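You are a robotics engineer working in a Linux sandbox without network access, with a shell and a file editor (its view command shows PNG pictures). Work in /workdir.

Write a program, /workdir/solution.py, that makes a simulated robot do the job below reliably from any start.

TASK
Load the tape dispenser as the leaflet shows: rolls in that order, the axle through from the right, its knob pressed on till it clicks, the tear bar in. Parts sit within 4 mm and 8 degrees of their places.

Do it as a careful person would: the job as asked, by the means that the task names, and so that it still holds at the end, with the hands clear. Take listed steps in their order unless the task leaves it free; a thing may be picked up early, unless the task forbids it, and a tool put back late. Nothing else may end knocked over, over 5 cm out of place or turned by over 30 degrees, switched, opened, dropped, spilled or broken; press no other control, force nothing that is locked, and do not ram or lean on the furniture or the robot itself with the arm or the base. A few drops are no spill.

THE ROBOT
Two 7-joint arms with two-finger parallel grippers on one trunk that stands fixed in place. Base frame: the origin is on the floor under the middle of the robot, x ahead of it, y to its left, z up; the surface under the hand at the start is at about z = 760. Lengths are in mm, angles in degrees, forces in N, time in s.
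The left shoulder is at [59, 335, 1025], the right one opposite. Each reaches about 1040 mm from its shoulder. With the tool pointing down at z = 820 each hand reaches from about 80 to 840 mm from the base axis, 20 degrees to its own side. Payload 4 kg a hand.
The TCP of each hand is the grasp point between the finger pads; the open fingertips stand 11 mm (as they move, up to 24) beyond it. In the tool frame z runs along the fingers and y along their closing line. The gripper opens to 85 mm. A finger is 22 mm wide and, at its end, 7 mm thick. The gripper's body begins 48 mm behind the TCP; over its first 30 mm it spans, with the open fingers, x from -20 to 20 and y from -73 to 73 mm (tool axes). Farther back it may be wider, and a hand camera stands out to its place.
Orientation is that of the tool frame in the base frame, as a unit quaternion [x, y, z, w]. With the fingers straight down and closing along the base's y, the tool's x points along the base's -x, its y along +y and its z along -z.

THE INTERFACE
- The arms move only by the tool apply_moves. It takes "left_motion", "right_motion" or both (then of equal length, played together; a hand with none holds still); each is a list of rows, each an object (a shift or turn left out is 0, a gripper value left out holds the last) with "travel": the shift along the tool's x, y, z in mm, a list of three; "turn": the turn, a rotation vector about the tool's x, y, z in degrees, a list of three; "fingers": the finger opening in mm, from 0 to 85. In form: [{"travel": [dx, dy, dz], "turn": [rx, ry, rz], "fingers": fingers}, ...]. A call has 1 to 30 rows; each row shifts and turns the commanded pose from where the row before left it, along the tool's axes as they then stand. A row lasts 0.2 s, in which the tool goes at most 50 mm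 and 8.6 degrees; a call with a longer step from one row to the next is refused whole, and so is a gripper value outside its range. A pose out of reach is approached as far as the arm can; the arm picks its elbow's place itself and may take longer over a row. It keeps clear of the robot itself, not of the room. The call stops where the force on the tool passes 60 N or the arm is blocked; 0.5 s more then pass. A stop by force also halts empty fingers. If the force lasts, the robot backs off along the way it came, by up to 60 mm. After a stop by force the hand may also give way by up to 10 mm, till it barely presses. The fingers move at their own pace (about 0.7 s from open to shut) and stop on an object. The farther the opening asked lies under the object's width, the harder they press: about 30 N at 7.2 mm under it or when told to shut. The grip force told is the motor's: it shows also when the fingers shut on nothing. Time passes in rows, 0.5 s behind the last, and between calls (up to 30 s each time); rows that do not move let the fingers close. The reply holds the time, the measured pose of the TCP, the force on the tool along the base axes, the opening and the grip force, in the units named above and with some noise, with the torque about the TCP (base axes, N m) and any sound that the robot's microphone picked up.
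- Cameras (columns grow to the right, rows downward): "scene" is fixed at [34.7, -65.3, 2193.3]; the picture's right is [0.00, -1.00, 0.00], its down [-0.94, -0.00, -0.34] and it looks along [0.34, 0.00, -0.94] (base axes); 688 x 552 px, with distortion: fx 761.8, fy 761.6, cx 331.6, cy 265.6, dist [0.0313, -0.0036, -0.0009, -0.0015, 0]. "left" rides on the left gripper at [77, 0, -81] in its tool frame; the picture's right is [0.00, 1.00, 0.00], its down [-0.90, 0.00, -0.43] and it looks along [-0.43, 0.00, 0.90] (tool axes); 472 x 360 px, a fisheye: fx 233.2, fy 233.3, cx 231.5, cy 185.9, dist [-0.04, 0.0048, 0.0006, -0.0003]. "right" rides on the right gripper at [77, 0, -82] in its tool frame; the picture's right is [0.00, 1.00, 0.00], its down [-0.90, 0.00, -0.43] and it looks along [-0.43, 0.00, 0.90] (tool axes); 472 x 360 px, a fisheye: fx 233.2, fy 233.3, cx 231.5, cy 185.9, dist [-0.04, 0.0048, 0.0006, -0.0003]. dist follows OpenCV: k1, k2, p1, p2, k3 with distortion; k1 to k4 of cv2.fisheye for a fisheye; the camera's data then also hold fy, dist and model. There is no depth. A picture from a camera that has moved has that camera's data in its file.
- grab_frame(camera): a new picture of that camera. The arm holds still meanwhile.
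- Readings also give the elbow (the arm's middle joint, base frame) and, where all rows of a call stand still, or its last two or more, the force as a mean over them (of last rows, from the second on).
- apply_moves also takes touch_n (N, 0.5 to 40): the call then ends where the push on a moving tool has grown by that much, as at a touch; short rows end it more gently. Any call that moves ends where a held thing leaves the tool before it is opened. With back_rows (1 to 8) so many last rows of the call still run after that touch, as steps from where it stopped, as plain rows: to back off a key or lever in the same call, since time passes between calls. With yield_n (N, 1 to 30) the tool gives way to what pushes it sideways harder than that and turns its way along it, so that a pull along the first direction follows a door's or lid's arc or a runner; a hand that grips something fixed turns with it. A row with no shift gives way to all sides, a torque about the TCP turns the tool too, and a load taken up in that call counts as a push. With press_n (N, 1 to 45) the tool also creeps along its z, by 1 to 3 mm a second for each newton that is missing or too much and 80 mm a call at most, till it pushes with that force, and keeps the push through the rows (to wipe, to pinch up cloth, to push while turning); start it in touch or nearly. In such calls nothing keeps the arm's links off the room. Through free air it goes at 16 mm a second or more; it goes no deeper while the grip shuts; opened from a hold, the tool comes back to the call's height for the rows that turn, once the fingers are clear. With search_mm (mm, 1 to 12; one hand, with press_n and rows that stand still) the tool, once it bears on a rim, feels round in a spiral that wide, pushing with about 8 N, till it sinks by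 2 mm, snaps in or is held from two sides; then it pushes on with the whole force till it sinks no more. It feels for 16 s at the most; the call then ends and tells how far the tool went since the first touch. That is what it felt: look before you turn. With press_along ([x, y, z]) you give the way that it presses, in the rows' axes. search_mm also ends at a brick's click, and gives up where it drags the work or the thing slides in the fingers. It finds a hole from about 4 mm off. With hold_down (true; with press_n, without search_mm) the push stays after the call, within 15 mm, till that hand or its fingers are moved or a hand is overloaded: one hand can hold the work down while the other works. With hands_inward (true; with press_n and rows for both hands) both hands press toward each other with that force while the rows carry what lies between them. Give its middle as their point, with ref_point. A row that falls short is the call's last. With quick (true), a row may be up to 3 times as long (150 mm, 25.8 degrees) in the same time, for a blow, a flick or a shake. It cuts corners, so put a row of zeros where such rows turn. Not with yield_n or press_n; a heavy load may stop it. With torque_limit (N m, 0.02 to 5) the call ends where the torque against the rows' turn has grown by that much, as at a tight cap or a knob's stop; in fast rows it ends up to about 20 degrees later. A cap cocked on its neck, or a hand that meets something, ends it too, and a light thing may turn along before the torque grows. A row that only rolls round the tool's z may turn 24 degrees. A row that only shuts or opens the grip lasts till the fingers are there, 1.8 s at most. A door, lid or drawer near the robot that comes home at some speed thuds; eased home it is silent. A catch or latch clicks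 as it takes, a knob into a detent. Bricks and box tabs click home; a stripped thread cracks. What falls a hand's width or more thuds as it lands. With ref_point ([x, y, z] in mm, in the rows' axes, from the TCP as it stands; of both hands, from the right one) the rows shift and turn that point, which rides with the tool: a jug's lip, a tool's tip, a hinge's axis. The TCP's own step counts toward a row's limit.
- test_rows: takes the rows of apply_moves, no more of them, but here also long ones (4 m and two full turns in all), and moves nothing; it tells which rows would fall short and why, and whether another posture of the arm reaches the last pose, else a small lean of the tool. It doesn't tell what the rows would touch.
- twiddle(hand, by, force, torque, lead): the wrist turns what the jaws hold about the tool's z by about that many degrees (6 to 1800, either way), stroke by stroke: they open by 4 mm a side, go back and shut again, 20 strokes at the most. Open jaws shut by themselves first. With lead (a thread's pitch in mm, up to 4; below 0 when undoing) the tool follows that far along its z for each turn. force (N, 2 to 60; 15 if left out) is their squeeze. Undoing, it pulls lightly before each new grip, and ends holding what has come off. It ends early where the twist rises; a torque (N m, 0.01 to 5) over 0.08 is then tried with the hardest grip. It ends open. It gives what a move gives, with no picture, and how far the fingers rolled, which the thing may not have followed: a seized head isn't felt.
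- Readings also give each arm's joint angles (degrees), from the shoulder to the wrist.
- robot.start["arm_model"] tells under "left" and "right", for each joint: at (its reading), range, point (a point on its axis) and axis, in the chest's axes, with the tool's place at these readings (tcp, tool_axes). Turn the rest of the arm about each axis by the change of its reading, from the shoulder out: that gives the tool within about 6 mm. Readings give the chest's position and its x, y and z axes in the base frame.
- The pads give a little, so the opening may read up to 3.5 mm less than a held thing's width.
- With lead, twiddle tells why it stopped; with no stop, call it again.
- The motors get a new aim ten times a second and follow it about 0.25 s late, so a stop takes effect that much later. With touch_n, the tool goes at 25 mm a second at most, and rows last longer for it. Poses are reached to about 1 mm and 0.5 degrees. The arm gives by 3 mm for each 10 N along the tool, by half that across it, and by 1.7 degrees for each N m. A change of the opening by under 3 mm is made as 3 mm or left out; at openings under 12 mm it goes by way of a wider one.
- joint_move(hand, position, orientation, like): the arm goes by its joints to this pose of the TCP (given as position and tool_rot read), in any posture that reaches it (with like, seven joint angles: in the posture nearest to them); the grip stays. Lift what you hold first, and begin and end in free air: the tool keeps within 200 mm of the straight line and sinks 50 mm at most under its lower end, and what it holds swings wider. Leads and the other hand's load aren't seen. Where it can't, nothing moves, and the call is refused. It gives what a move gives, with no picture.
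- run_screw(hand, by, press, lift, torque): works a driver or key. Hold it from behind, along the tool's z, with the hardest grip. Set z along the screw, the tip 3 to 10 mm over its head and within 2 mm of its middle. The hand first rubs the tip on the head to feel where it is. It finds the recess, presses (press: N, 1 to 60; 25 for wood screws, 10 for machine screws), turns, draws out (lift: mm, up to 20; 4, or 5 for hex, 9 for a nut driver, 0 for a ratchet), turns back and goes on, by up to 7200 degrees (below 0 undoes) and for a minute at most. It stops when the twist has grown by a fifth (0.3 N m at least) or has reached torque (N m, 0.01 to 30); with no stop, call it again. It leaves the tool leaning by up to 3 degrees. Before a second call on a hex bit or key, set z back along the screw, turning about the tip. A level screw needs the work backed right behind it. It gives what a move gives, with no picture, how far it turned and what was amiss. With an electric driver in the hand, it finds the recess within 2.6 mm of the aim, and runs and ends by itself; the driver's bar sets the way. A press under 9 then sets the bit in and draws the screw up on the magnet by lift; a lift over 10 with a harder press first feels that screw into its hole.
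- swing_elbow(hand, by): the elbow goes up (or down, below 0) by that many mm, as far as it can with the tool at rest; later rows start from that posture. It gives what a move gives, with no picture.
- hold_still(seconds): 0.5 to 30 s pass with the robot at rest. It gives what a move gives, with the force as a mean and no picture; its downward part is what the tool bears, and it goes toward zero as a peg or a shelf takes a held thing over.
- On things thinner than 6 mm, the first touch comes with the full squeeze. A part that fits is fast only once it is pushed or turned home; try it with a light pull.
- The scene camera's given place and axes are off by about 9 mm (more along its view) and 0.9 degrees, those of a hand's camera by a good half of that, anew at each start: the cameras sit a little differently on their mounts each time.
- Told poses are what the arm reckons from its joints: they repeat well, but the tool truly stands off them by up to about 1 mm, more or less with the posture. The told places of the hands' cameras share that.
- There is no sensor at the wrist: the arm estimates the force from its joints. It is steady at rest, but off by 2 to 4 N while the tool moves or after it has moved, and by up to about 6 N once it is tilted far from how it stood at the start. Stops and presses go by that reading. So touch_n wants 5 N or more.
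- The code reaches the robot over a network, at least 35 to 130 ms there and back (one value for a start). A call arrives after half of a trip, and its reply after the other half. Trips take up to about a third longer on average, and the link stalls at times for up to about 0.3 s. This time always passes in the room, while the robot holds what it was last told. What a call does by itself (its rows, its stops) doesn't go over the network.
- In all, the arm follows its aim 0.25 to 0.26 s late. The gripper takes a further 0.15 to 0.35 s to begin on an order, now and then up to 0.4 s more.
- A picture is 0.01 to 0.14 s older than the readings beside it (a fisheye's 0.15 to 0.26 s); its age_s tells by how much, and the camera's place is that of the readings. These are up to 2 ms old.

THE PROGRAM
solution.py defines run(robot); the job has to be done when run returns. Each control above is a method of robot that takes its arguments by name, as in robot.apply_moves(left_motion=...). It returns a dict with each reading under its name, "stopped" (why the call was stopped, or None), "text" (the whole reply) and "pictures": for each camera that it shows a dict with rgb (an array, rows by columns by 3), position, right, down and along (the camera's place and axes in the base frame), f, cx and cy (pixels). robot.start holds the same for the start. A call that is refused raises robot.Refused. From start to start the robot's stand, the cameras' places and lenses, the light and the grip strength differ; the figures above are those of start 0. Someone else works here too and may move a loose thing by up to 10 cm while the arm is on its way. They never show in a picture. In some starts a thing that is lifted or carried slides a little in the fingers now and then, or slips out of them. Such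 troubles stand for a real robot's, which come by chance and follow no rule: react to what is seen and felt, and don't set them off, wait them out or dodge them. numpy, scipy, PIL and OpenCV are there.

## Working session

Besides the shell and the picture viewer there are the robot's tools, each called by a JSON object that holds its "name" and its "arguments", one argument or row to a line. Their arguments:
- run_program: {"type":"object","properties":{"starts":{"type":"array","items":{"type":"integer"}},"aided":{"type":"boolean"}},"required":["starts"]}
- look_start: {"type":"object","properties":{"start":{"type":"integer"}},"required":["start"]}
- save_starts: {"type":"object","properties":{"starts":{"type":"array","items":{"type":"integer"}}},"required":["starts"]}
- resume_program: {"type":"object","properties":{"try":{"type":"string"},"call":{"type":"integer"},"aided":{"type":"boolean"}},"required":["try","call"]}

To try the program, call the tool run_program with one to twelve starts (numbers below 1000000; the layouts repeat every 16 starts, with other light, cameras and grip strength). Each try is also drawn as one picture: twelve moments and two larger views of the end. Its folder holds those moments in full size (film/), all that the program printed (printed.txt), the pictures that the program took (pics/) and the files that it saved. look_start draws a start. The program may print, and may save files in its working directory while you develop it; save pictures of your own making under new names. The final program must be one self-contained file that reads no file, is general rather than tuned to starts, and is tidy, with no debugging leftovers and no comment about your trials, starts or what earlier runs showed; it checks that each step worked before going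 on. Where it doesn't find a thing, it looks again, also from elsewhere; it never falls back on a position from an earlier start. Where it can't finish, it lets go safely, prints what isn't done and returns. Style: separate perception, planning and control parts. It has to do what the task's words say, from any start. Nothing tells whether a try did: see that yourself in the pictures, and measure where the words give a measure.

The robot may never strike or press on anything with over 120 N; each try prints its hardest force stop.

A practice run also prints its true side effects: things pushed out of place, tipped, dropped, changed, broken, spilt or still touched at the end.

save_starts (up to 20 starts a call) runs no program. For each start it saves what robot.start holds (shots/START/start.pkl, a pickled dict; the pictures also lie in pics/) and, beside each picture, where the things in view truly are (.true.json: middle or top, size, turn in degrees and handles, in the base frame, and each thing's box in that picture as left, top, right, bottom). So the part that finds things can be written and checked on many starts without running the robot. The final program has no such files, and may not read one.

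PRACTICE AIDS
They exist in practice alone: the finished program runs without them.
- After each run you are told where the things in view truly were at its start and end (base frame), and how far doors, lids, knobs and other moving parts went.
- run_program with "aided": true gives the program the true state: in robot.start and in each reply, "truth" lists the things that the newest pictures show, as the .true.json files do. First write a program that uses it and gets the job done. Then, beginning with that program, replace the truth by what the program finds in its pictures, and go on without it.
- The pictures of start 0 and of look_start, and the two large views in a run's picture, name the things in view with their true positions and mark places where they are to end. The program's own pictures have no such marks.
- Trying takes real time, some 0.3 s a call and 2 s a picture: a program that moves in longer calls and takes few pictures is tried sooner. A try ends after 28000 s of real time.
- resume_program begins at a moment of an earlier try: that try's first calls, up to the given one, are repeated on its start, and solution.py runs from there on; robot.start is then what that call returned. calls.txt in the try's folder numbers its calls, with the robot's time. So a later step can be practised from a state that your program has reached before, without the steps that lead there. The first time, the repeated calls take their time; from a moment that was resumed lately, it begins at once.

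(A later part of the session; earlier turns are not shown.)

```bash
cd /workdir && ls -la . src dev runs && cat src/a_geometry.py src/b_shapes.py
```

```text
.:
total 56
drwxr-xr-x  9 agent agent  4096 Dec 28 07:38 .
drwxr-xr-x 22 root  root   4096 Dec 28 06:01 ..
drwxr-xr-x  2 agent agent  4096 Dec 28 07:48 dev
drwxr-xr-x  2 agent agent  4096 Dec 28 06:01 pics
drwxr-xr-x 19 agent agent  4096 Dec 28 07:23 runs
drwxr-xr-x 18 agent agent  4096 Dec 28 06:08 shots
-rw-r--r--  1 agent agent 12988 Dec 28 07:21 solution.py
drwxr-xr-x  2 agent agent  4096 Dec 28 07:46 src
drwxr-xr-x  3 agent agent  4096 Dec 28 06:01 start0
drwxr-xr-x  2 agent agent  4096 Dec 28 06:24 view

dev:
total 136
drwxr-xr-x 2 agent agent 4096 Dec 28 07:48 .
drwxr-xr-x 9 agent agent 4096 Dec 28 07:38 ..
-rw-r--r-- 1 agent agent 4108 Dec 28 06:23 ba.py
-rw-r--r-- 1 agent agent 2361 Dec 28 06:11 base.py
-rw-r--r-- 1 agent agent 1871 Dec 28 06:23 cam.py
-rw-r--r-- 1 agent agent 3788 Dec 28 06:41 ctl0.py
-rw-r--r-- 1 agent agent 4594 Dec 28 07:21 ctl1.py
-rw-r--r-- 1 agent agent 1327 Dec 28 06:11 e1.py
-rw-r--r-- 1 agent agent 2425 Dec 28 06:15 e2.py
-rw-r--r-- 1 agent agent 1654 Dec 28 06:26 e3.py
-rw-r--r-- 1 agent agent  987 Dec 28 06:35 e4.py
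-rw-r--r-- 1 agent agent 7052 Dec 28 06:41 e5.py
-rw-r--r-- 1 agent agent 1196 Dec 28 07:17 e6.py
-rw-r--r-- 1 agent agent 8394 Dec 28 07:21 e7.py
-rw-r--r-- 1 agent agent  546 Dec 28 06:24 m1.py
-rw-r--r-- 1 agent agent  777 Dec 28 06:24 m2.py
-rw-r--r-- 1 agent agent 1092 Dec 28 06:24 meas.py
-rw-r--r-- 1 agent agent  702 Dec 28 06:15 show.py
-rw-r--r-- 1 agent agent 3496 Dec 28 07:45 t.py
-rw-r--r-- 1 agent agent 1088 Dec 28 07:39 t1.py
-rw-r--r-- 1 agent agent 1629 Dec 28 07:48 t10.py
-rw-r--r-- 1 agent agent  925 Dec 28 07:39 t2.py
-rw-r--r-- 1 agent agent 2236 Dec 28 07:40 t3.py
-rw-r--r-- 1 agent agent 1599 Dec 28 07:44 t4.py
-rw-r--r-- 1 agent agent 1853 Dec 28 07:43 t5.py
-rw-r--r-- 1 agent agent  504 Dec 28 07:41 t6.py
-rw-r--r-- 1 agent agent  535 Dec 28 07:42 t7.py
-rw-r--r-- 1 agent agent  876 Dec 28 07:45 t8.py
-rw-r--r-- 1 agent agent 1754 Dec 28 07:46 t9.py

runs:
total 76
drwxr-xr-x 19 agent agent 4096 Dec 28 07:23 .
drwxr-xr-x  9 agent agent 4096 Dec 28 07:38 ..
drwxr-xr-x  3 agent agent 4096 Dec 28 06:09 002_start2
drwxr-xr-x  4 agent agent 4096 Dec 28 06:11 003_start0
drwxr-xr-x  4 agent agent 4096 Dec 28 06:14 004_start0
drwxr-xr-x  4 agent agent 4096 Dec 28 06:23 005_start0
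drwxr-xr-x  4 agent agent 4096 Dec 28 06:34 006_start0
drwxr-xr-x  4 agent agent 4096 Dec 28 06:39 007_start0
drwxr-xr-x  4 agent agent 4096 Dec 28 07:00 008_start0
drwxr-xr-x  4 agent agent 4096 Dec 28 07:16 009_start0
drwxr-xr-x  4 agent agent 4096 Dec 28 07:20 010_start0
drwxr-xr-x  4 agent agent 4096 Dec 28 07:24 011_start1
drwxr-xr-x  4 agent agent 4096 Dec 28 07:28 011_start2
drwxr-xr-x  4 agent agent 4096 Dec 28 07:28 011_start3
drwxr-xr-x  4 agent agent 4096 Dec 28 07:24 011_start4
drwxr-xr-x  4 agent agent 4096 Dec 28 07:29 011_start5
drwxr-xr-x  4 agent agent 4096 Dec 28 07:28 011_start6
drwxr-xr-x  4 agent agent 4096 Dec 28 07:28 011_start7
drwxr-xr-x  4 agent agent 4096 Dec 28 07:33 011_start8

src:
total 44
drwxr-xr-x 2 agent agent  4096 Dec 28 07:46 .
drwxr-xr-x 9 agent agent  4096 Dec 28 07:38 ..
-rw-r--r-- 1 agent agent  1968 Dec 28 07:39 a_geometry.py
-rw-r--r-- 1 agent agent  6813 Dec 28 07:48 b_shapes.py
-rw-r--r-- 1 agent agent 10113 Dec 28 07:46 c_perception.py
-rw-r--r-- 1 agent agent  9456 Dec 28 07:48 d_finding.py
"""Load a tape dispenser: rolls in the leaflet's order, the axle, its knob and the tear bar.

The hand cameras find every part by fitting its outline. Each part is looked at right before it
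is picked, again in the fingers before it is put in, and once more after it has been let go.
Lengths are in mm, angles in degrees, forces in N; poses are 4 x 4 matrices in the base frame.
"""
import itertools
from collections import namedtuple

import cv2
import numpy as np
from scipy.optimize import linear_sum_assignment
from scipy.spatial.transform import Rotation


# ----------------------------------------------------------------------------------------------
# Geometry
# ----------------------------------------------------------------------------------------------

X, Y, Z = np.eye(3)
norm = np.linalg.norm
inverse = np.linalg.inv


def unit(vectors):
    return vectors / np.maximum(norm(vectors, axis=-1, keepdims=True), 1e-9)


def pose_of(position=(0, 0, 0), axes=np.eye(3)):
    pose = np.eye(4)
    pose[:3, :3], pose[:3, 3] = axes, position
    return pose


def shift(x=0.0, y=0.0, z=0.0):
    return pose_of((x, y, z))


def turn(vector):
    """The pose that turns about a rotation vector."""
    return pose_of(axes=Rotation.from_rotvec(np.radians(vector)).as_matrix())


def twist(step):
    """The pose that shifts by the first three numbers and turns by the last three."""
    return shift(*step[:3]) @ turn(step[3:])


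def step_between(start, end):
    """The twist, in the axes of start, that leads to end."""
    change = inverse(start) @ end
    return np.r_[change[:3, 3], np.degrees(Rotation.from_matrix(change[:3, :3]).as_rotvec())]


def carry(pose, points):
    return np.asarray(points, float) @ pose[:3, :3].T + pose[:3, 3]


def heading(pose):
    """How far a pose's x is turned about the vertical."""
    return np.degrees(np.arctan2(pose[1, 0], pose[0, 0]))


def upright(position, yaw=0.0):
    return shift(*position) @ turn(yaw * Z)


# ----------------------------------------------------------------------------------------------
# Shapes of the parts. In a part's own frame y runs along its length and z up.
# ----------------------------------------------------------------------------------------------

class Prism:
    """A convex polygon drawn out along one axis.

    Its tint weighs the step in log red, green and blue across its outline, from outside to
    inside, so that a clear edge of this material gives 1 or more.
    """
    SPACING = 3.0

    def __init__(self, polygon, axis, low, high, tint):
        self.tint = tint
        along = np.eye(3)[axis]
        corners = np.insert(np.array(polygon, float), axis, 0.0, axis=1)
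        following = np.roll(corners, -1, axis=0)
        sides = unit(np.cross(following - corners, along))
        sides *= np.sign(sides[0] @ (corners[0] - corners.mean(0)))
        self.faces = np.vstack([sides, -along, along])
        self.depths = np.r_[np.sum(sides * corners, axis=1), -low, high]
        self.corners = np.vstack([corners + low * along, corners + high * along])

        count = len(corners)
        edges = [(corners[i] + level * along, following[i] + level * along, i, cap)
                 for level, cap in ((low, count), (high, count + 1)) for i in range(count)]
        if high - low > 1:
            edges += [(corners[i] + low * along, corners[i] + high * along, i, (i - 1) % count)
                      for i in range(count)]
        points, tangents, between = [], [], []
        for start, end, one, other in edges:
            pieces = max(1, round(norm(end - start) / self.SPACING))
            points += [start + (end - start) * (k + 0.5) / pieces for k in range(pieces)]
            tangents += [end - start] * pieces
            between += [(one, other)] * pieces
        self.points, self.between = np.array(points), np.array(between)
        self.tangents = unit(np.array(tangents))

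    def outline(self, eye):
        """Points of the outline as seen from eye, with their tangents and outward directions."""
        facing = (self.faces @ eye > self.depths)[self.between]
        keep = facing[:, 0] != facing[:, 1]
        points, tangents = self.points[keep], self.tangents[keep]
        outward = unit(np.cross(tangents, points - eye))
        outward *= np.sign(np.sum(outward * self.faces[self.between[keep]].sum(1), axis=1))[:, None]
        return points, tangents, outward

    def distance(self, eye, rays):
        """How far each ray from eye goes till it meets the prism; infinite if it misses."""
        slopes = rays @ self.faces.T
        slopes[np.abs(slopes) < 1e-9] = 1e-9
        crossings = (self.depths - self.faces @ eye) / slopes
        enters = np.where(slopes < 0, crossings, -np.inf).max(1)
        leaves = np.where(slopes > 0, crossings, np.inf).min(1)
        return np.where((enters < leaves) & (leaves > 0), enters, np.inf)


def box(xs, ys, zs, tint):
    (x0, x1), (y0, y1) = xs, ys
    return Prism([(x0, y0), (x1, y0), (x1, y1), (x0, y1)], 2, *zs, tint)


def cylinder(diameter, ys, tint):
    angles = np.linspace(0, 2 * np.pi, 40, endpoint=False)
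    return Prism(np.c_[np.cos(angles), np.sin(angles)] * diameter / 2, 1, *sorted(ys), tint)


DARK_WOOD = (1.5, -4.0, -1.5)
LIGHT_WOOD = (2.0, 3.0, 0.0)
AXLE_WOOD = (7.0, 0.0, -8.0)
PALE_WOOD = (2.0, 1.0, -1.0)
RED = (3.0, -3.0, 0.0)
METAL = (-5.0, 0.0, 6.0)
BLACK = (-1.5, -1.0, 0.0)
GREY = (2.0, 2.0, 2.0)
PRINT = (-0.5, -1.0, -1.0)
BOARD_COLOUR = np.array([0.17, 0.05, -0.22])

ROLL_DIAMETER, ROLL_BORE, ROLL_WIDTH = 45.0, 32.0, 15.0
HEAD_DIAMETER, HEAD_LENGTH, SHAFT_LENGTH, PEG_LENGTH = 28.0, 24.0, 192.0, 11.0
KNOB_DIAMETER, KNOB_LENGTH = 28.0, 22.0
BAR_THICKNESS, BAR_LENGTH, BAR_HEIGHT = 4.0, 182.5, 24.0
STAND_END, WALL_THICKNESS, WALL_TOP = 95.5, 12.0, 55.0
SLOT_COUNT, SLOT_PITCH = 7, 20.85
SLOT_YS = ((SLOT_COUNT - 1) / 2 - np.arange(SLOT_COUNT)) * SLOT_PITCH
HOLE_X, HOLE_Z = 13.0, 36.0
GROOVE_X, GROOVE_FLOOR, GROOVE_TOP = -32.2, 28.0, 46.7
BOARD_SIZE, BOARD_THICKNESS = (210.0, 800.0), 11.5
PRINT_SCALE, LEAFLET_SLOPE = 0.6, 54.0
PAD_WIDTH, PAD_LENGTH = 22.0, 37.5


def plate(size, z, tint):
    across, along = np.divide(size, 2)
    return box((-across, across), (-along, along), (z - 0.01, z), tint)


def stand_shape():
    """Its origin lies under its middle, on the board; the groove is on the side of -x."""
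    shape = [box((-42.8, 42.8), (-STAND_END, STAND_END), (1.3, 13.1), DARK_WOOD)]
    front = [(-42.8, 13), (-42.8, 44), (-40.2, GROOVE_TOP), (-30, GROOVE_TOP), (-30, 13)]
    back = [(-30, 13), (-30, GROOVE_TOP), (-7.5, WALL_TOP), (28.5, WALL_TOP), (37.5, 46.5), (37.5, 13)]
    for low in (-STAND_END, STAND_END - WALL_THICKNESS):
        shape += [Prism(profile, 1, low, low + WALL_THICKNESS, DARK_WOOD) for profile in (front, back)]
    for y in (np.arange(SLOT_COUNT + 1) - SLOT_COUNT / 2) * SLOT_PITCH:
        shape.append(box((-2.7, 29.5), (y - 1.4, y + 1.4), (24, 24.01), LIGHT_WOOD))
    return shape


def roll_shape(tint):
    half, core = ROLL_WIDTH / 2, tuple(-weight for weight in tint)
    return [cylinder(ROLL_DIAMETER, (-half, half), tint),
            cylinder(ROLL_BORE, (half, half + 0.01), core),
            cylinder(ROLL_BORE, (-half, -half - 0.01), core)]


def axle_shape():
    """Its origin is the middle of its head."""
    neck = HEAD_LENGTH / 2
    end = neck + SHAFT_LENGTH
    return [cylinder(HEAD_DIAMETER, (-neck, neck), AXLE_WOOD),
            cylinder(18, (neck, end - 1), AXLE_WOOD),
            cylinder(10, (end - 1, end + PEG_LENGTH), AXLE_WOOD)]


def knob_shape():
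    """Its bore opens toward -y."""
    return [cylinder(KNOB_DIAMETER, (-KNOB_LENGTH / 2, KNOB_LENGTH / 2), RED)]


def bar_shape():
    """Only its top: the sides mirror their surroundings."""
    return [plate((BAR_THICKNESS, BAR_LENGTH), BAR_HEIGHT / 2, METAL)]


def fingertip(opening):
    """How far the fingertips stand beyond the TCP."""
    return float(np.interp(opening, (0, 28, 45, 60, 85), (24.3, 24, 22, 19, 10.7)))


def gripper_shape(opening):
    """In the tool frame: both pads with their lighter flanks, and roughly what else hides the view."""
    tip, half = fingertip(opening), PAD_WIDTH / 2
    heel = tip - PAD_LENGTH
    shape = [box((-40, 40), (-45, 45), (-120, -60), None)]
    for side in (-1, 1):
        face, liner, back = side * (opening / 2 + np.array([0, 1.3, 6.2]))
        flank = [(liner, heel), (back, heel), (back, tip - 0.6), (liner, tip - 0.6)]
        shape += [box((-half, half), (face, liner), (heel, tip - 0.3), BLACK),
                  Prism(flank, 0, half + 0.2, half + 0.21, GREY),
                  box((-8, 8), (liner, back + side * 8), (heel - 8, tip - 5), None),
                  box((-20, 19), (face + side * 2, back + side * 42), (-80, heel - 6), None)]
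    return shape
```

```bash
cd /workdir && cat src/c_perception.py src/d_finding.py
```

```text
# ----------------------------------------------------------------------------------------------
# Perception: pictures and outline fitting
# ----------------------------------------------------------------------------------------------

class Thing:
    """Something with a shape and a pose."""

    def __init__(self, name, shape, pose=None):
        self.name, self.shape, self.pose = name, shape, pose

    @property
    def place(self):
        return self.pose[:3, 3]


def camera_mount(picture, tool):
    """A hand's camera as a thing whose pose is given in the tool frame."""
    axes = np.array([picture['right'], picture['down'], picture['along']], float).T
    return Thing('camera', [], inverse(tool) @ pose_of(picture['position'], Rotation.from_matrix(axes).as_matrix()))


class Shot:
    """A picture of a hand's fisheye camera."""

    def __init__(self, picture, mount, tool, opening):
        self.mount = mount
        self.gripper = Thing('gripper', gripper_shape(opening), tool)
        self.focal = np.array([picture['f'], picture['fy']])
        self.centre = np.array([picture['cx'], picture['cy']])
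        self.lens = np.r_[picture['dist'][3::-1], 1.0]
        rgb = picture['rgb'].astype(np.float32)
        self.linear = cv2.GaussianBlur((rgb / 255) ** 2.2, (0, 0), 0.6)
        self.log = np.log(cv2.GaussianBlur(rgb, (0, 0), 0.7) + 10)

    @property
    def camera(self):
        return self.gripper.pose @ self.mount.pose

    def project(self, points):
        local = carry(inverse(self.camera), points)
        radius = np.hypot(local[..., 0], local[..., 1]) + 1e-9
        angle = np.minimum(np.arctan2(radius, local[..., 2]), 1.8)
        spread = angle * np.polyval(self.lens, angle ** 2) / radius
        return local[..., :2] * spread[..., None] * self.focal + self.centre

    def shows(self, pixels, margin=4):
        """Which pixels lie in the picture and in the lens's circle."""
        size = np.array(self.log.shape[1::-1])
        return (np.all((pixels > margin) & (pixels < size - 1 - margin), axis=-1)
                & (norm(pixels - self.centre, axis=-1) < size[0] / 2 - 4 - margin))

    def surfaces(self, points, things):
        """For each prism of the things, how far before the points the line of sight meets it."""
        eye = self.camera[:3, 3]
        rays, ranges = unit(points - eye), norm(points - eye, axis=-1)
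        for thing in things:
            local_eye, local_rays = carry(inverse(thing.pose), eye), rays @ thing.pose[:3, :3]
            for prism in thing.shape:
                yield thing, prism, ranges - prism.distance(local_eye, local_rays)

    def uncovered(self, things=()):
        """A mask of the pixels that show neither the gripper nor one of the things."""
        rows, columns = np.indices(self.log.shape[:2])
        mask = self.shows(np.stack([columns, rows], axis=-1), 1).astype(np.float32)
        for thing in [self.gripper, *things]:
            for prism in thing.shape:
                pixels = self.project(carry(thing.pose, prism.points)).round().astype(np.int32)
                cv2.fillConvexPoly(mask, cv2.convexHull(pixels), 0)
        return cv2.erode(mask, np.ones((3, 3)), borderValue=0)

    def colours(self, points, things=()):
        """The log colours at those of the points that are in free view."""
        pixels = self.project(points).reshape(1, -1, 2)
        return sample(self.log, pixels)[sample(self.uncovered(things), pixels) > 0.5]


def sample(image, pixels):
    pixels = pixels.astype(np.float32)
    return cv2.remap(image, pixels[..., 0], pixels[..., 1], cv2.INTER_LINEAR, borderMode=cv2.BORDER_REPLICATE)


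class Outline:
    """Points of a thing's outline where a shot should show them."""
    STEP, EDGES = 0.5, 4

    def __init__(self, thing, shot, others=()):
        self.thing, self.shot = thing, shot
        eye = carry(inverse(thing.pose), shot.camera[:3, 3])
        pieces = [(*prism.outline(eye), prism.tint) for prism in thing.shape if prism.tint]
        points, tangents, outward = (np.vstack([piece[i] for piece in pieces]) @ thing.pose[:3, :3].T
                                     for i in range(3))
        points = points + thing.place
        tints = np.vstack([np.tile(piece[3], (len(piece[0]), 1)) for piece in pieces])

        keep = shot.shows(shot.project(points))
        for owner, prism, ahead in shot.surfaces(points + 0.8 * outward, dict.fromkeys([thing, shot.gripper, *others])):
            keep &= ahead < 2
            if owner is thing and prism.tint:
                keep &= np.isinf(ahead) | np.any(tints != prism.tint, axis=1)
        self.points, self.outward, self.tints = points[keep], outward[keep], tints[keep]
        self.pixels = shot.project(self.points)
        self.across = shot.project(self.points + self.outward) - self.pixels
        self.along = unit(shot.project(self.points + tangents[keep]) - self.pixels)

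    def edges(self, span):
        """For each point the best edges within span pixels: their outward offsets and strengths.

        Log colour tells which steps belong to the material; linear colour tells just where they are.
        """
        if not len(self.points):
            return np.zeros((2, 0, self.EDGES))
        steps = np.arange(-span - 3, span + 3.01, self.STEP)
        line = self.pixels[:, None] + steps[:, None] * unit(self.across)[:, None]
        log, linear = (sum(sample(image, line + k * self.along[:, None]) for k in (-1.5, 0, 1.5)) / 3
                       for image in (self.shot.log, self.shot.linear))
        level = np.einsum('nsc,nc->ns', log, self.tints)
        rise = np.maximum(level[:, :-8] - level[:, 8:], 0) * self.shot.shows(line[:, 4:-4], 2)
        if span <= 3:
            level = np.einsum('nsc,nc->ns', linear, self.tints / (linear.mean(1) + 0.002))
        slope = level[:, 1:-3] - level[:, 3:-1] + level[:, :-4] - level[:, 4:]
        before, here, after = slope[:, 1:-3], slope[:, 2:-2], slope[:, 3:-1]
        peak = (here > before) & (here >= after) & (here > 0)
        bend = np.where(peak, 4 * here - 2 * (before + after), np.inf)
        offsets = steps[4:-4] + self.STEP * (after - before) / bend
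        strengths = peak * rise ** 2 / (rise ** 2 + 0.6)
        best = np.argsort(-strengths, axis=1)[:, :self.EDGES]
        return np.array([np.take_along_axis(values, best, 1) for values in (offsets, strengths)])

    def confirmed(self):
        """For each point, from 0 to 1, how well the picture shows an edge right there."""
        return agreement(*self.edges(3), np.zeros(len(self.points)), 1.2).max(1)

    def sensitivity(self, target):
        """How many pixels each point moves outward for each part of a twist of the target."""
        if target is self.thing:
            frame, sign = target.pose, 1
        elif target is self.shot.mount:
            frame, sign = self.shot.camera, -1
        else:
            return np.zeros((len(self.points), 6))
        arms, outward = carry(inverse(frame), self.points), self.outward @ frame[:3, :3]
        return sign * norm(self.across, axis=1)[:, None] * np.hstack([outward, np.radians(np.cross(arms, outward))])


def agreement(offsets, strengths, moved, tolerance):
    """How well each edge agrees with an outline that has moved by so many pixels."""
    return strengths * np.exp(-0.5 * ((offsets - moved[..., None]) / tolerance) ** 2)


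def support(thing, shot, others=()):
    """The share of a thing's outline that the picture confirms; small if little of it is in view."""
    confirmed = Outline(thing, shot, others).confirmed()
    return confirmed.sum() / max(len(confirmed), 24)


def fit(freedom, views, others=(), search=True):
    """Move targets (things or camera mounts) till the outlines lie on the pictures' edges.

    freedom gives for each target how far off it may be, as a twist in its own frame; views are
    pairs of a thing and a shot. With search the whole range is tried first.
    """
    spreads = np.concatenate(list(freedom.values())).astype(float)
    free = spreads > 0
    total = np.zeros(free.sum())
    passes = [(None, (2.5, 2, 1.5))] * search + [(6, (2.5, 1.8, 1.3)), (3, (1.2, 0.8, 0.8))]
    for span, tolerances in passes:
        outlines = [Outline(thing, shot, others) for thing, shot in views]
        effect = np.vstack([np.hstack([outline.sensitivity(target) for target in freedom]) for outline in outlines])
        effect = effect[:, free] * spreads[free]
        if len(effect) < 6:
            return
        reach = span or np.clip(np.ceil(np.percentile(np.abs(effect).sum(1), 75)), 7, 40)
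        offsets, strengths = np.concatenate([outline.edges(reach) for outline in outlines], axis=1)
        guesses = np.zeros((1, len(total))) if span else best_guesses(effect, offsets, strengths)
        change = settle(guesses, effect, offsets, strengths, tolerances, total)
        total += change
        steps = np.zeros(len(spreads))
        steps[free] = change * spreads[free]
        for target, step in zip(freedom, steps.reshape(-1, 6)):
            target.pose = target.pose @ twist(step)


def best_guesses(effect, offsets, strengths):
    guesses = np.random.default_rng(0).uniform(-1, 1, (1500, effect.shape[1]))
    guesses[0] = 0
    some = slice(None, None, len(effect) // 120 + 1)
    scores = agreement(offsets[some], strengths[some], guesses @ effect[some].T, 2.5).max(2).sum(1)
    return guesses[np.argsort(-scores)[:12]]


def settle(guesses, effect, offsets, strengths, tolerances, total):
    """Robust least squares from each guess, in units of the spreads; gives the best result."""
    for tolerance in np.repeat(tolerances, 3):
        votes = agreement(offsets, strengths, guesses @ effect.T, tolerance)
        weights = votes.max(2)
        aims = np.sum(votes * offsets, axis=2) / (votes.sum(2) + 1e-9)
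        stiffness = (effect.T * weights[:, None]) @ effect + 2 * np.eye(len(total))
        guesses = np.linalg.solve(stiffness, ((weights * aims) @ effect - 2 * total)[..., None])[..., 0]
    return guesses[agreement(offsets, strengths, guesses @ effect.T, tolerances[-1]).max(2).sum(1).argmax()]


# ----------------------------------------------------------------------------------------------
# Perception: finding the parts and reading the leaflet
# ----------------------------------------------------------------------------------------------

def grid(xs, ys, z=0.0):
    xs, ys = np.meshgrid(xs, ys, indexing='ij')
    return np.stack([xs, ys, np.full(xs.shape, z)], axis=-1)


def blobs(shots, levels, masks, plane, extent, size, yaws, count):
    """Poses in a plane at which a rectangle of that size stands out in the level images, best first."""
    pitch = float(np.clip(min(size) / 8, 2, 6))
    inner = np.maximum(np.round(np.divide(size, 2 * pitch) - 0.5).astype(int), 0)
    margin, found = 3, []
    for yaw in yaws:
        frame = plane @ turn(yaw * Z)
        half = np.abs(turn(yaw * Z)[:2, :2].T) @ extent + np.divide(size, 2) + (margin + 1) * pitch
        points = grid(*(np.arange(-h, h, pitch) for h in half))
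        total = weight = 0
        for shot, level, mask in zip(shots, levels, masks):
            pixels = shot.project(carry(frame, points))
            seen = sample(mask, pixels)
            total, weight = total + seen * sample(level, pixels), weight + seen
        seen = np.minimum(weight, 1)
        level = total / (weight + 1e-6) * seen

        def mean(reach, offset=(0, 0)):
            window = (2 * int(reach[1]) + 1, 2 * int(reach[0]) + 1)
            share, value = (np.roll(cv2.blur(image, window), offset, (0, 1)) for image in (seen, level))
            return value / (share + 1e-3), share

        inside, visible = mean(inner)
        steps = []
        for reach, offset in (((1, inner[1]), (inner[0] + margin, 0)), ((inner[0], 1), (0, inner[1] + margin))):
            for sign in (-1, 1):
                outside, share = mean(reach, np.multiply(offset, sign))
                steps.append((inside - outside) * np.minimum(2 * share, 1))
        score = (np.minimum(*steps[:2]) + np.mean(steps, axis=0)) * np.clip(2.5 * visible - 1, 0, 1)
        score[np.any(np.abs(carry(turn(yaw * Z), points)[..., :2]) > extent, axis=-1)] = 0
        peaks = np.argwhere((score > 0.15) & (score >= cv2.dilate(score, np.ones((7, 7)))))
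        found += [(score[i, j], frame @ shift(*points[i, j])) for i, j in peaks]
    poses = []
    for _, pose in sorted(found, key=lambda blob: -blob[0]):
        if len(poses) < count and all(norm(pose[:3, 3] - other[:3, 3]) > 20 for other in poses):
            poses.append(pose)
    return poses


def chroma(colours):
    """Log colours without their brightness."""
    return colours - np.mean(colours, axis=-1, keepdims=True)


def tape_colour(colours):
    """The colour of patterned tape: that of its part least like white."""
    whiteness = colours.min(1) - 2 * norm(chroma(colours + BOARD_COLOUR), axis=1)
    return np.median(colours[whiteness <= np.percentile(whiteness, 40)], axis=0)


def tape_tint(colour):
    direction = colour - 0.75 * colour.mean()
    return tuple(4 * direction / (direction @ direction) ** 0.75)


def colour_gap(one, other):
    """How unlike two tape colours are; hue counts most, as print and shade change the rest."""
    def features(colour):
        hue = chroma(colour + BOARD_COLOUR)
        return np.r_[hue / np.hypot(norm(hue), 0.25), 0.3 * norm(hue), 0.25 * colour.max()]
    return norm(features(one) - features(other))


class Part(Thing):
    """A thing that can be searched for. From above it covers its footprint, whose middle lies at
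    middle in its own frame; at rest its origin is height above the surface."""

    def __init__(self, name, shape, footprint, height, middle=(0, 0, 0), colour=None):
        super().__init__(name, shape)
        self.footprint, self.height, self.middle, self.colour = footprint, height, np.array(middle, float), colour


def new_roll(colour):
    return Part('roll', roll_shape(tape_tint(colour)), (ROLL_DIAMETER - 4, ROLL_WIDTH + 6), ROLL_DIAMETER / 2,
                colour=colour)


class Scene:
    """What is known of the board and the parts."""

    def __init__(self):
        self.board = Part('board', [plate(BOARD_SIZE, 0, PALE_WOOD)], BOARD_SIZE, 0)
        self.stand = Part('stand', stand_shape(), (85, 2 * STAND_END), 0, middle=(0, 0, 20))
        self.axle = Part('axle', axle_shape(), (19, HEAD_LENGTH + SHAFT_LENGTH), 24.8, middle=(0, SHAFT_LENGTH / 2, 0))
        self.knob = Part('knob', knob_shape(), (KNOB_DIAMETER, KNOB_LENGTH + 4), KNOB_DIAMETER / 2)
        self.bar = Part('tear bar', bar_shape(), (6, BAR_LENGTH), BAR_HEIGHT / 2, middle=(0, 0, BAR_HEIGHT / 2))
        self.rolls = []

    def parts(self, *but):
        """The parts whose poses are known."""
        every = [self.stand, self.axle, self.knob, self.bar, *self.rolls]
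        return [part for part in every if part.pose is not None and part not in but]

    def board_colour(self, shot):
        """The board's log colour in a shot; other colours are taken relative to it."""
        across, along = np.divide(BOARD_SIZE, 2) - 8
        points = carry(self.board.pose, grid(np.arange(-across, across, 8), np.arange(-along, along, 8)))
        colours = shot.colours(points, self.parts())
        if len(colours) < 10:
            colours = shot.log.reshape(-1, 3)
        return np.median(colours[colours.sum(1) >= np.median(colours.sum(1))], axis=0)

    def colour_of(self, roll, shot):
        """The colour of the tape where a roll stands, or None if it is hidden."""
        angles, ys = np.meshgrid(np.radians(np.arange(0, 360, 8)), np.linspace(-5, 5, 5))
        outward = np.stack([np.cos(angles), 0 * ys, np.sin(angles)], axis=-1).reshape(-1, 3)
        points = carry(roll.pose, outward * ROLL_DIAMETER / 2 + ys.reshape(-1, 1) * Y)
        facing = np.sum(unit(shot.camera[:3, 3] - points) * (outward @ roll.pose[:3, :3].T), axis=1) > 0.25
        colours = shot.colours(points[facing]) if facing.any() else []
        return tape_colour(colours - self.board_colour(shot)) if len(colours) > 10 else None

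    def settle_on(self, part, shot, poses, spread):
        """Fit a part from each of the poses; gives the supports and fitted poses, best first."""
        before, results = part.pose, []
        for part.pose in poses:
            fit({part: spread}, [(part, shot)], self.parts())
            results.append((support(part, shot, self.parts()), part.pose))
        part.pose = before
        return sorted(results, key=lambda result: -result[0])

    def candidates(self, part, shot, centre, extent, yaws, count):
        """Poses at rest near centre where the shot shows something of the part's colour and size."""
        tint = np.float32(part.shape[0].tint)
        level = np.clip((shot.log - self.board_colour(shot)) @ tint, -1, 3)
        plane = upright((*centre[:2], self.board.place[2] + part.height + part.middle[2]), heading(self.board.pose))
        found = blobs([shot], [level], [shot.uncovered(self.parts(part))], plane, extent, part.footprint, yaws, count)
        return [pose @ shift(*-part.middle) for pose in found]

    def find_rolls(self, shot):
        """Add the rolls that the shot shows on the board and that are not yet known."""
        colours = shot.log - self.board_colour(shot)
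        level = np.minimum(4 * norm(chroma(colours), axis=2) + np.maximum(-colours.max(2) - 0.4, 0) * 2, 2)
        plane = self.board.pose @ shift(z=ROLL_DIAMETER / 2)
        inner = np.divide(BOARD_SIZE, 2) - 8
        for pose in blobs([shot], [level], [shot.uncovered(self.parts())], plane, inner, (41, 21), [0], 14):
            colours = shot.colours(carry(pose, grid(np.arange(-16, 17, 2), np.arange(-8, 9, 2))))
            if len(colours) < 60 or any(norm(pose[:3, 3] - part.place) < 22 for part in self.parts()):
                continue
            roll = new_roll(tape_colour(colours - self.board_colour(shot)))
            quality, roll.pose = self.settle_on(roll, shot, [pose], (8, 10, 0, 0, 0, 12))[0]
            colour = self.colour_of(roll, shot)
            print('   cand', roll.place, round(quality, 2), colour)
            if quality > 0.5 and colour is not None:
                self.rolls.append(new_roll(colour))
                self.rolls[-1].pose = roll.pose

    def read_leaflet(self, shot):
        """The rolls in the order, from left to right, of the leaflet's picture from above; or None."""
        footprint = np.multiply(self.stand.footprint, PRINT_SCALE)
        panel = Part('panel', [plate(footprint, 0, PRINT)], footprint, 0)
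        slope = self.board.pose @ shift(BOARD_SIZE[0] / 2 + 4, 0, -BOARD_THICKNESS) @ turn(-LEAFLET_SLOPE * Y)
        level = shot.log @ np.float32(PRINT)
        poses = blobs([shot], [level], [shot.uncovered()], slope @ shift(x=130), (130, 600), footprint, [0], 4)
        readings = []
        for quality, pose in self.settle_on(panel, shot, poses, (8, 8, 12, 0, 0, 3)):
            patches = [shot.colours(carry(pose, PRINT_SCALE * grid(HOLE_X + np.arange(-17, 18, 2), y + np.arange(-4, 5))))
                       for y in SLOT_YS]
            if quality < 0.6 or min(map(len, patches)) < 50:
                continue
            printed = [tape_colour(patch - self.board_colour(shot)) for patch in patches]
            gaps = np.array([[colour_gap(colour, roll.colour) for roll in self.rolls] for colour in printed])
            slots, chosen = linear_sum_assignment(gaps)
            readings.append((gaps[slots, chosen].max(), quality, chosen, gaps))
        return readings
```

```bash
cd /workdir && cat dev/t.py dev/t9.py dev/t10.py dev/show.py
```

```text
import sys,pickle,time,glob,os
for f in sorted(glob.glob('/workdir/src/[a-z]_*.py')): exec(compile(open(f).read(),f,'exec'))
np.set_printoptions(precision=2, suppress=True, linewidth=170)
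def load(run):
    log=pickle.load(open(f'/workdir/runs/{run}/log.pkl','rb'))
    mounts={}; shots=[]
    for d in log:
        h=list(d['pictures'])[0]
        if h=='scene': shots.append(None); continue
        if h not in mounts: mounts[h]=mount_of(d,h)
        s=mk(d,h,mounts[h]); shots.append(s)
    return log,shots,mounts
def mk(d,h,mount):
    tool=pose_of(d[h+'_position'],Rotation.from_quat(d[h+'_tool_rot']).as_matrix())
    s=Shot(d['pictures'][h],mount,tool,d[h+'_width']); s.rgb=d['pictures'][h]['rgb']; s.tag=d.get('tag',''); s.hand=h; s.truth={t['name']:t for t in d.get('truth',[])}; s.opening=d[h+'_width']
    return s
def draw(shot,things,others=(),sc=2,crop=None,gam=0.75,label=''):
    im=(255*(cv2.resize(shot.rgb[:,:,::-1],None,fx=sc,fy=sc,interpolation=cv2.INTER_CUBIC)/255.)**gam).astype(np.uint8).copy()
    allp=[]
    for th in things:
        tr=Outline(th,shot,others)
        if not len(tr.points): continue
        a=tr.confirmed(); allp.append(tr.pixels)
        for p,v in zip(tr.pixels,a):
            q=((p+0.5)*sc-0.5)*16
            cv2.circle(im,(int(q[0]),int(q[1])),16,(0,255,0) if v>0.5 else (0,255,255) if v>0.2 else (0,0,255),-1,cv2.LINE_AA,4)
    if crop is not None and allp:
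        c=np.vstack(allp); c=(c.min(0)+c.max(0))/2*sc; w,h=crop
        x=int(np.clip(c[0]-w/2,0,im.shape[1]-w)); y=int(np.clip(c[1]-h/2,0,im.shape[0]-h)); im=im[y:y+h,x:x+w].copy()
    cv2.putText(im,label or shot.tag,(4,16),0,0.5,(255,255,0),1)
    return im
def tile(ims,cols,out='/workdir/view/a.png'):
    h=max(i.shape[0] for i in ims); w=max(i.shape[1] for i in ims)
    ims=[np.pad(i,((0,h-i.shape[0]),(0,w-i.shape[1]),(0,0))) for i in ims]
    while len(ims)%cols: ims.append(np.zeros_like(ims[0]))
    cv2.imwrite(out,np.vstack([np.hstack(ims[k:k+cols]) for k in range(0,len(ims),cols)]))
def tool_of(d,h): return pose_of(d[h+'_position'],Rotation.from_quat(d[h+'_tool_rot']).as_matrix())
def mount_of(d,h):
    m=camera_mount(d['pictures'][h],tool_of(d,h)); m.told=m.pose.copy(); return m
def calib(stand,S,m):
    pads=[(s.gripper,s) for s in S]; tries=[]
    for z in (0,-12,12,-24,24):
        m.pose=m.told@shift(z=z); fit({m:(10,10,8,0,0,1)},pads[:2]); tries.append((np.mean([support(*v) for v in pads]),m.pose))
        if tries[-1][0]>0.55: break
    m.pose=max(tries,key=lambda t:t[0])[1]
    fit({stand:(10,10,8,0,0,5)},[(stand,s) for s in S])
    for k in range(2): fit({m:(3,3,3,1,1,1),stand:(5,5,5,0,0,3)},[(stand,s) for s in S]+pads,search=False)
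def ready(run):
    """load a logged run and calibrate both cameras"""
    log,shots,mounts=load(run); c=[s for s in shots if s and 'tape stand' in s.truth][0].truth['tape stand']['centre']; stands={}
    for h in mounts:
        S=[s for s in shots[:6] if s and s.hand==h] if run.startswith('011') else [s for s in shots if s and s.hand==h and s.opening>80][:2]+[s for s in shots if s and s.hand==h and 'placed' in s.tag][:2]
        stands[h]=Thing('stand',stand_shape(),upright((c[0],c[1],771.5))); calib(stands[h],S,mounts[h])
    return log,shots,mounts,stands
def rect(s,pose,xs,ys,res):
    a,b=np.meshgrid(np.arange(*xs,res),np.arange(*ys,res),indexing='ij')
    uv=s.project(carry(pose,np.stack([a,b,0*a],-1))).astype(np.float32)
    return cv2.remap(s.rgb,uv[...,0],uv[...,1],cv2.INTER_CUBIC)[:,:,::-1]
exec(open('/workdir/dev/t.py').read())
ims=[]
for k in range(16):
    st=pickle.load(open(f'/workdir/shots/{k}/start.pkl','rb')); S=[mk(st,h,mount_of(st,h)) for h in ('left','right')]
    import json; tr={}
    for f in glob.glob(f'/workdir/shots/{k}/**/*.true.json',recursive=True):
        j=json.load(open(f)); j=j if isinstance(j,list) else j.get('things',j)
        tr.update({t['name']:t for t in j})
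    t0=time.time(); masks=[s.uncovered() for s in S]
    board=Thing('board',[plate(BOARD_SIZE,0,PALE_WOOD)])
    lv=[s.log@np.float32(PALE_WOOD) for s in S]
    P=blobs(S,lv,masks,shift(600,0,771.5),(300,400),BOARD_SIZE,range(-15,16,3),3); t1=time.time()
    res=[]
    for p in P:
        board.pose=p; fit({board:(15,25,6,0,0,3)},[(board,s) for s in S]); res.append((np.mean([support(board,s) for s in S]),board.pose))
    q,board.pose=max(res,key=lambda r:r[0]); t2=time.time()
    stand=Thing('stand',stand_shape())
    lv=[np.clip((s.log-np.median(s.colours(carry(board.pose,grid(np.arange(-95,96,10),np.arange(-390,391,10)))),0))@np.float32(DARK_WOOD),-1,3) for s in S]
    Q=blobs(S,lv,masks,board.pose@shift(z=20),(130,400),(85,191),range(-90,90,10),3); t3=time.time(); rs=[]
    for p in Q:
        stand.pose=p@shift(z=-20); fit({stand:(15,15,8,0,0,8)},[(stand,s) for s in S]); rs.append((np.mean([support(stand,s) for s in S]),stand.pose))
    q2,stand.pose=max(rs,key=lambda r:r[0])
    print(k,np.round([r[0] for r in res],2),board.place-tr['tape project board']['centre'],round(heading(board.pose),1),'|',np.round([r[0] for r in rs],2),stand.place-tr['tape stand']['centre'],round(heading(stand.pose),1),np.round([t1-t0,t2-t1,t3-t2,time.time()-t3],2))
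    if k in (2,4,8): ims+=[draw(s,[board,stand],sc=1.3) for s in S]
tile(ims,3)
exec(open('/workdir/dev/t.py').read())
ims=[]
for k in range(1,9):
    log,shots,mounts,stands=ready(f'011_start{k}'); T={}
    for s in shots[:6]: T.update(s.truth)
    sc=Scene(); sc.stand.pose=stands['left'].pose; b=T['tape project board']['centre']; sc.board.pose=upright((b[0],b[1],sc.stand.place[2]))
    def name(p): return min(T,key=lambda n:norm(np.array(T[n]['centre'])-p)).split()[0]
    s=shots[0]; t0=time.time(); out=[]
    for part,s,key,sp in ((sc.knob,shots[0],'red axle knob',(8,8,0,0,0,15)),(sc.bar,shots[1],'tear bar',(8,15,0,0,0,4)),(sc.axle,shots[3],'wooden axle',(8,15,0,0,0,3))):
        P=sc.candidates(part,s,sc.board.place,(105,400),[0] if part is sc.knob else range(-9,10,3),4); r=sc.settle_on(part,s,P,sp)
        if r:
            part.pose=r[0][1]; out.append(f"{key[-4:]} {np.round([q for q,_ in r],2)} {carry(part.pose,[0,101.5*(part is sc.axle),0])-T[key]['centre']} {heading(part.pose):.1f}")
    print(k,*out,round(time.time()-t0,2),sep=' | '); t0=time.time()
    import io,contextlib; f=io.StringIO()
    with contextlib.redirect_stdout(f): sc.find_rolls(shots[0])
    print('  q',[l.split(']')[1].split()[0] for l in f.getvalue().splitlines()],round(time.time()-t0,2))
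    print('  ',[(name(r.place),(r.place-T[name(r.place)+' tape roll']['centre'])[:2].round(1).tolist()) for r in sc.rolls if name(r.place)+' tape roll' in T][:5])
    for g,q,ch,gaps in sc.read_leaflet(shots[0]):
        srt=np.sort(gaps,1); print('  ',round(g,2),round(q,2),[name(sc.rolls[c].place) for c in ch],srt[:,0],srt[:,1])
    ims.append(draw(shots[0],sc.parts(sc.stand),sc.parts(),sc=1.5)[:330])
tile(ims[:6],2)
import sys,pickle,cv2,numpy as np
def sheet(log,idx,out,sc=1.5,cols=2):
    ims=[]
    for i in idx:
        d=log[i]; im=list(d['pictures'].values())[0]['rgb'][:,:,::-1]
        im=cv2.resize(im,None,fx=sc,fy=sc,interpolation=cv2.INTER_CUBIC).copy()
        cv2.putText(im,f"{i} {d['tag']}",(5,20),0,0.6,(0,255,255),2); ims.append(im)
    while len(ims)%cols: ims.append(np.zeros_like(ims[0]))
    cv2.imwrite(out,np.vstack([np.hstack(ims[k:k+cols]) for k in range(0,len(ims),cols)]))
if __name__=='__main__':
    log=pickle.load(open(sys.argv[1]+'/log.pkl','rb'))
    sheet(log,eval(sys.argv[2]),'view/a.png',float(sys.argv[3]) if len(sys.argv)>3 else 1.5,int(sys.argv[4]) if len(sys.argv)>4 else 2)
```

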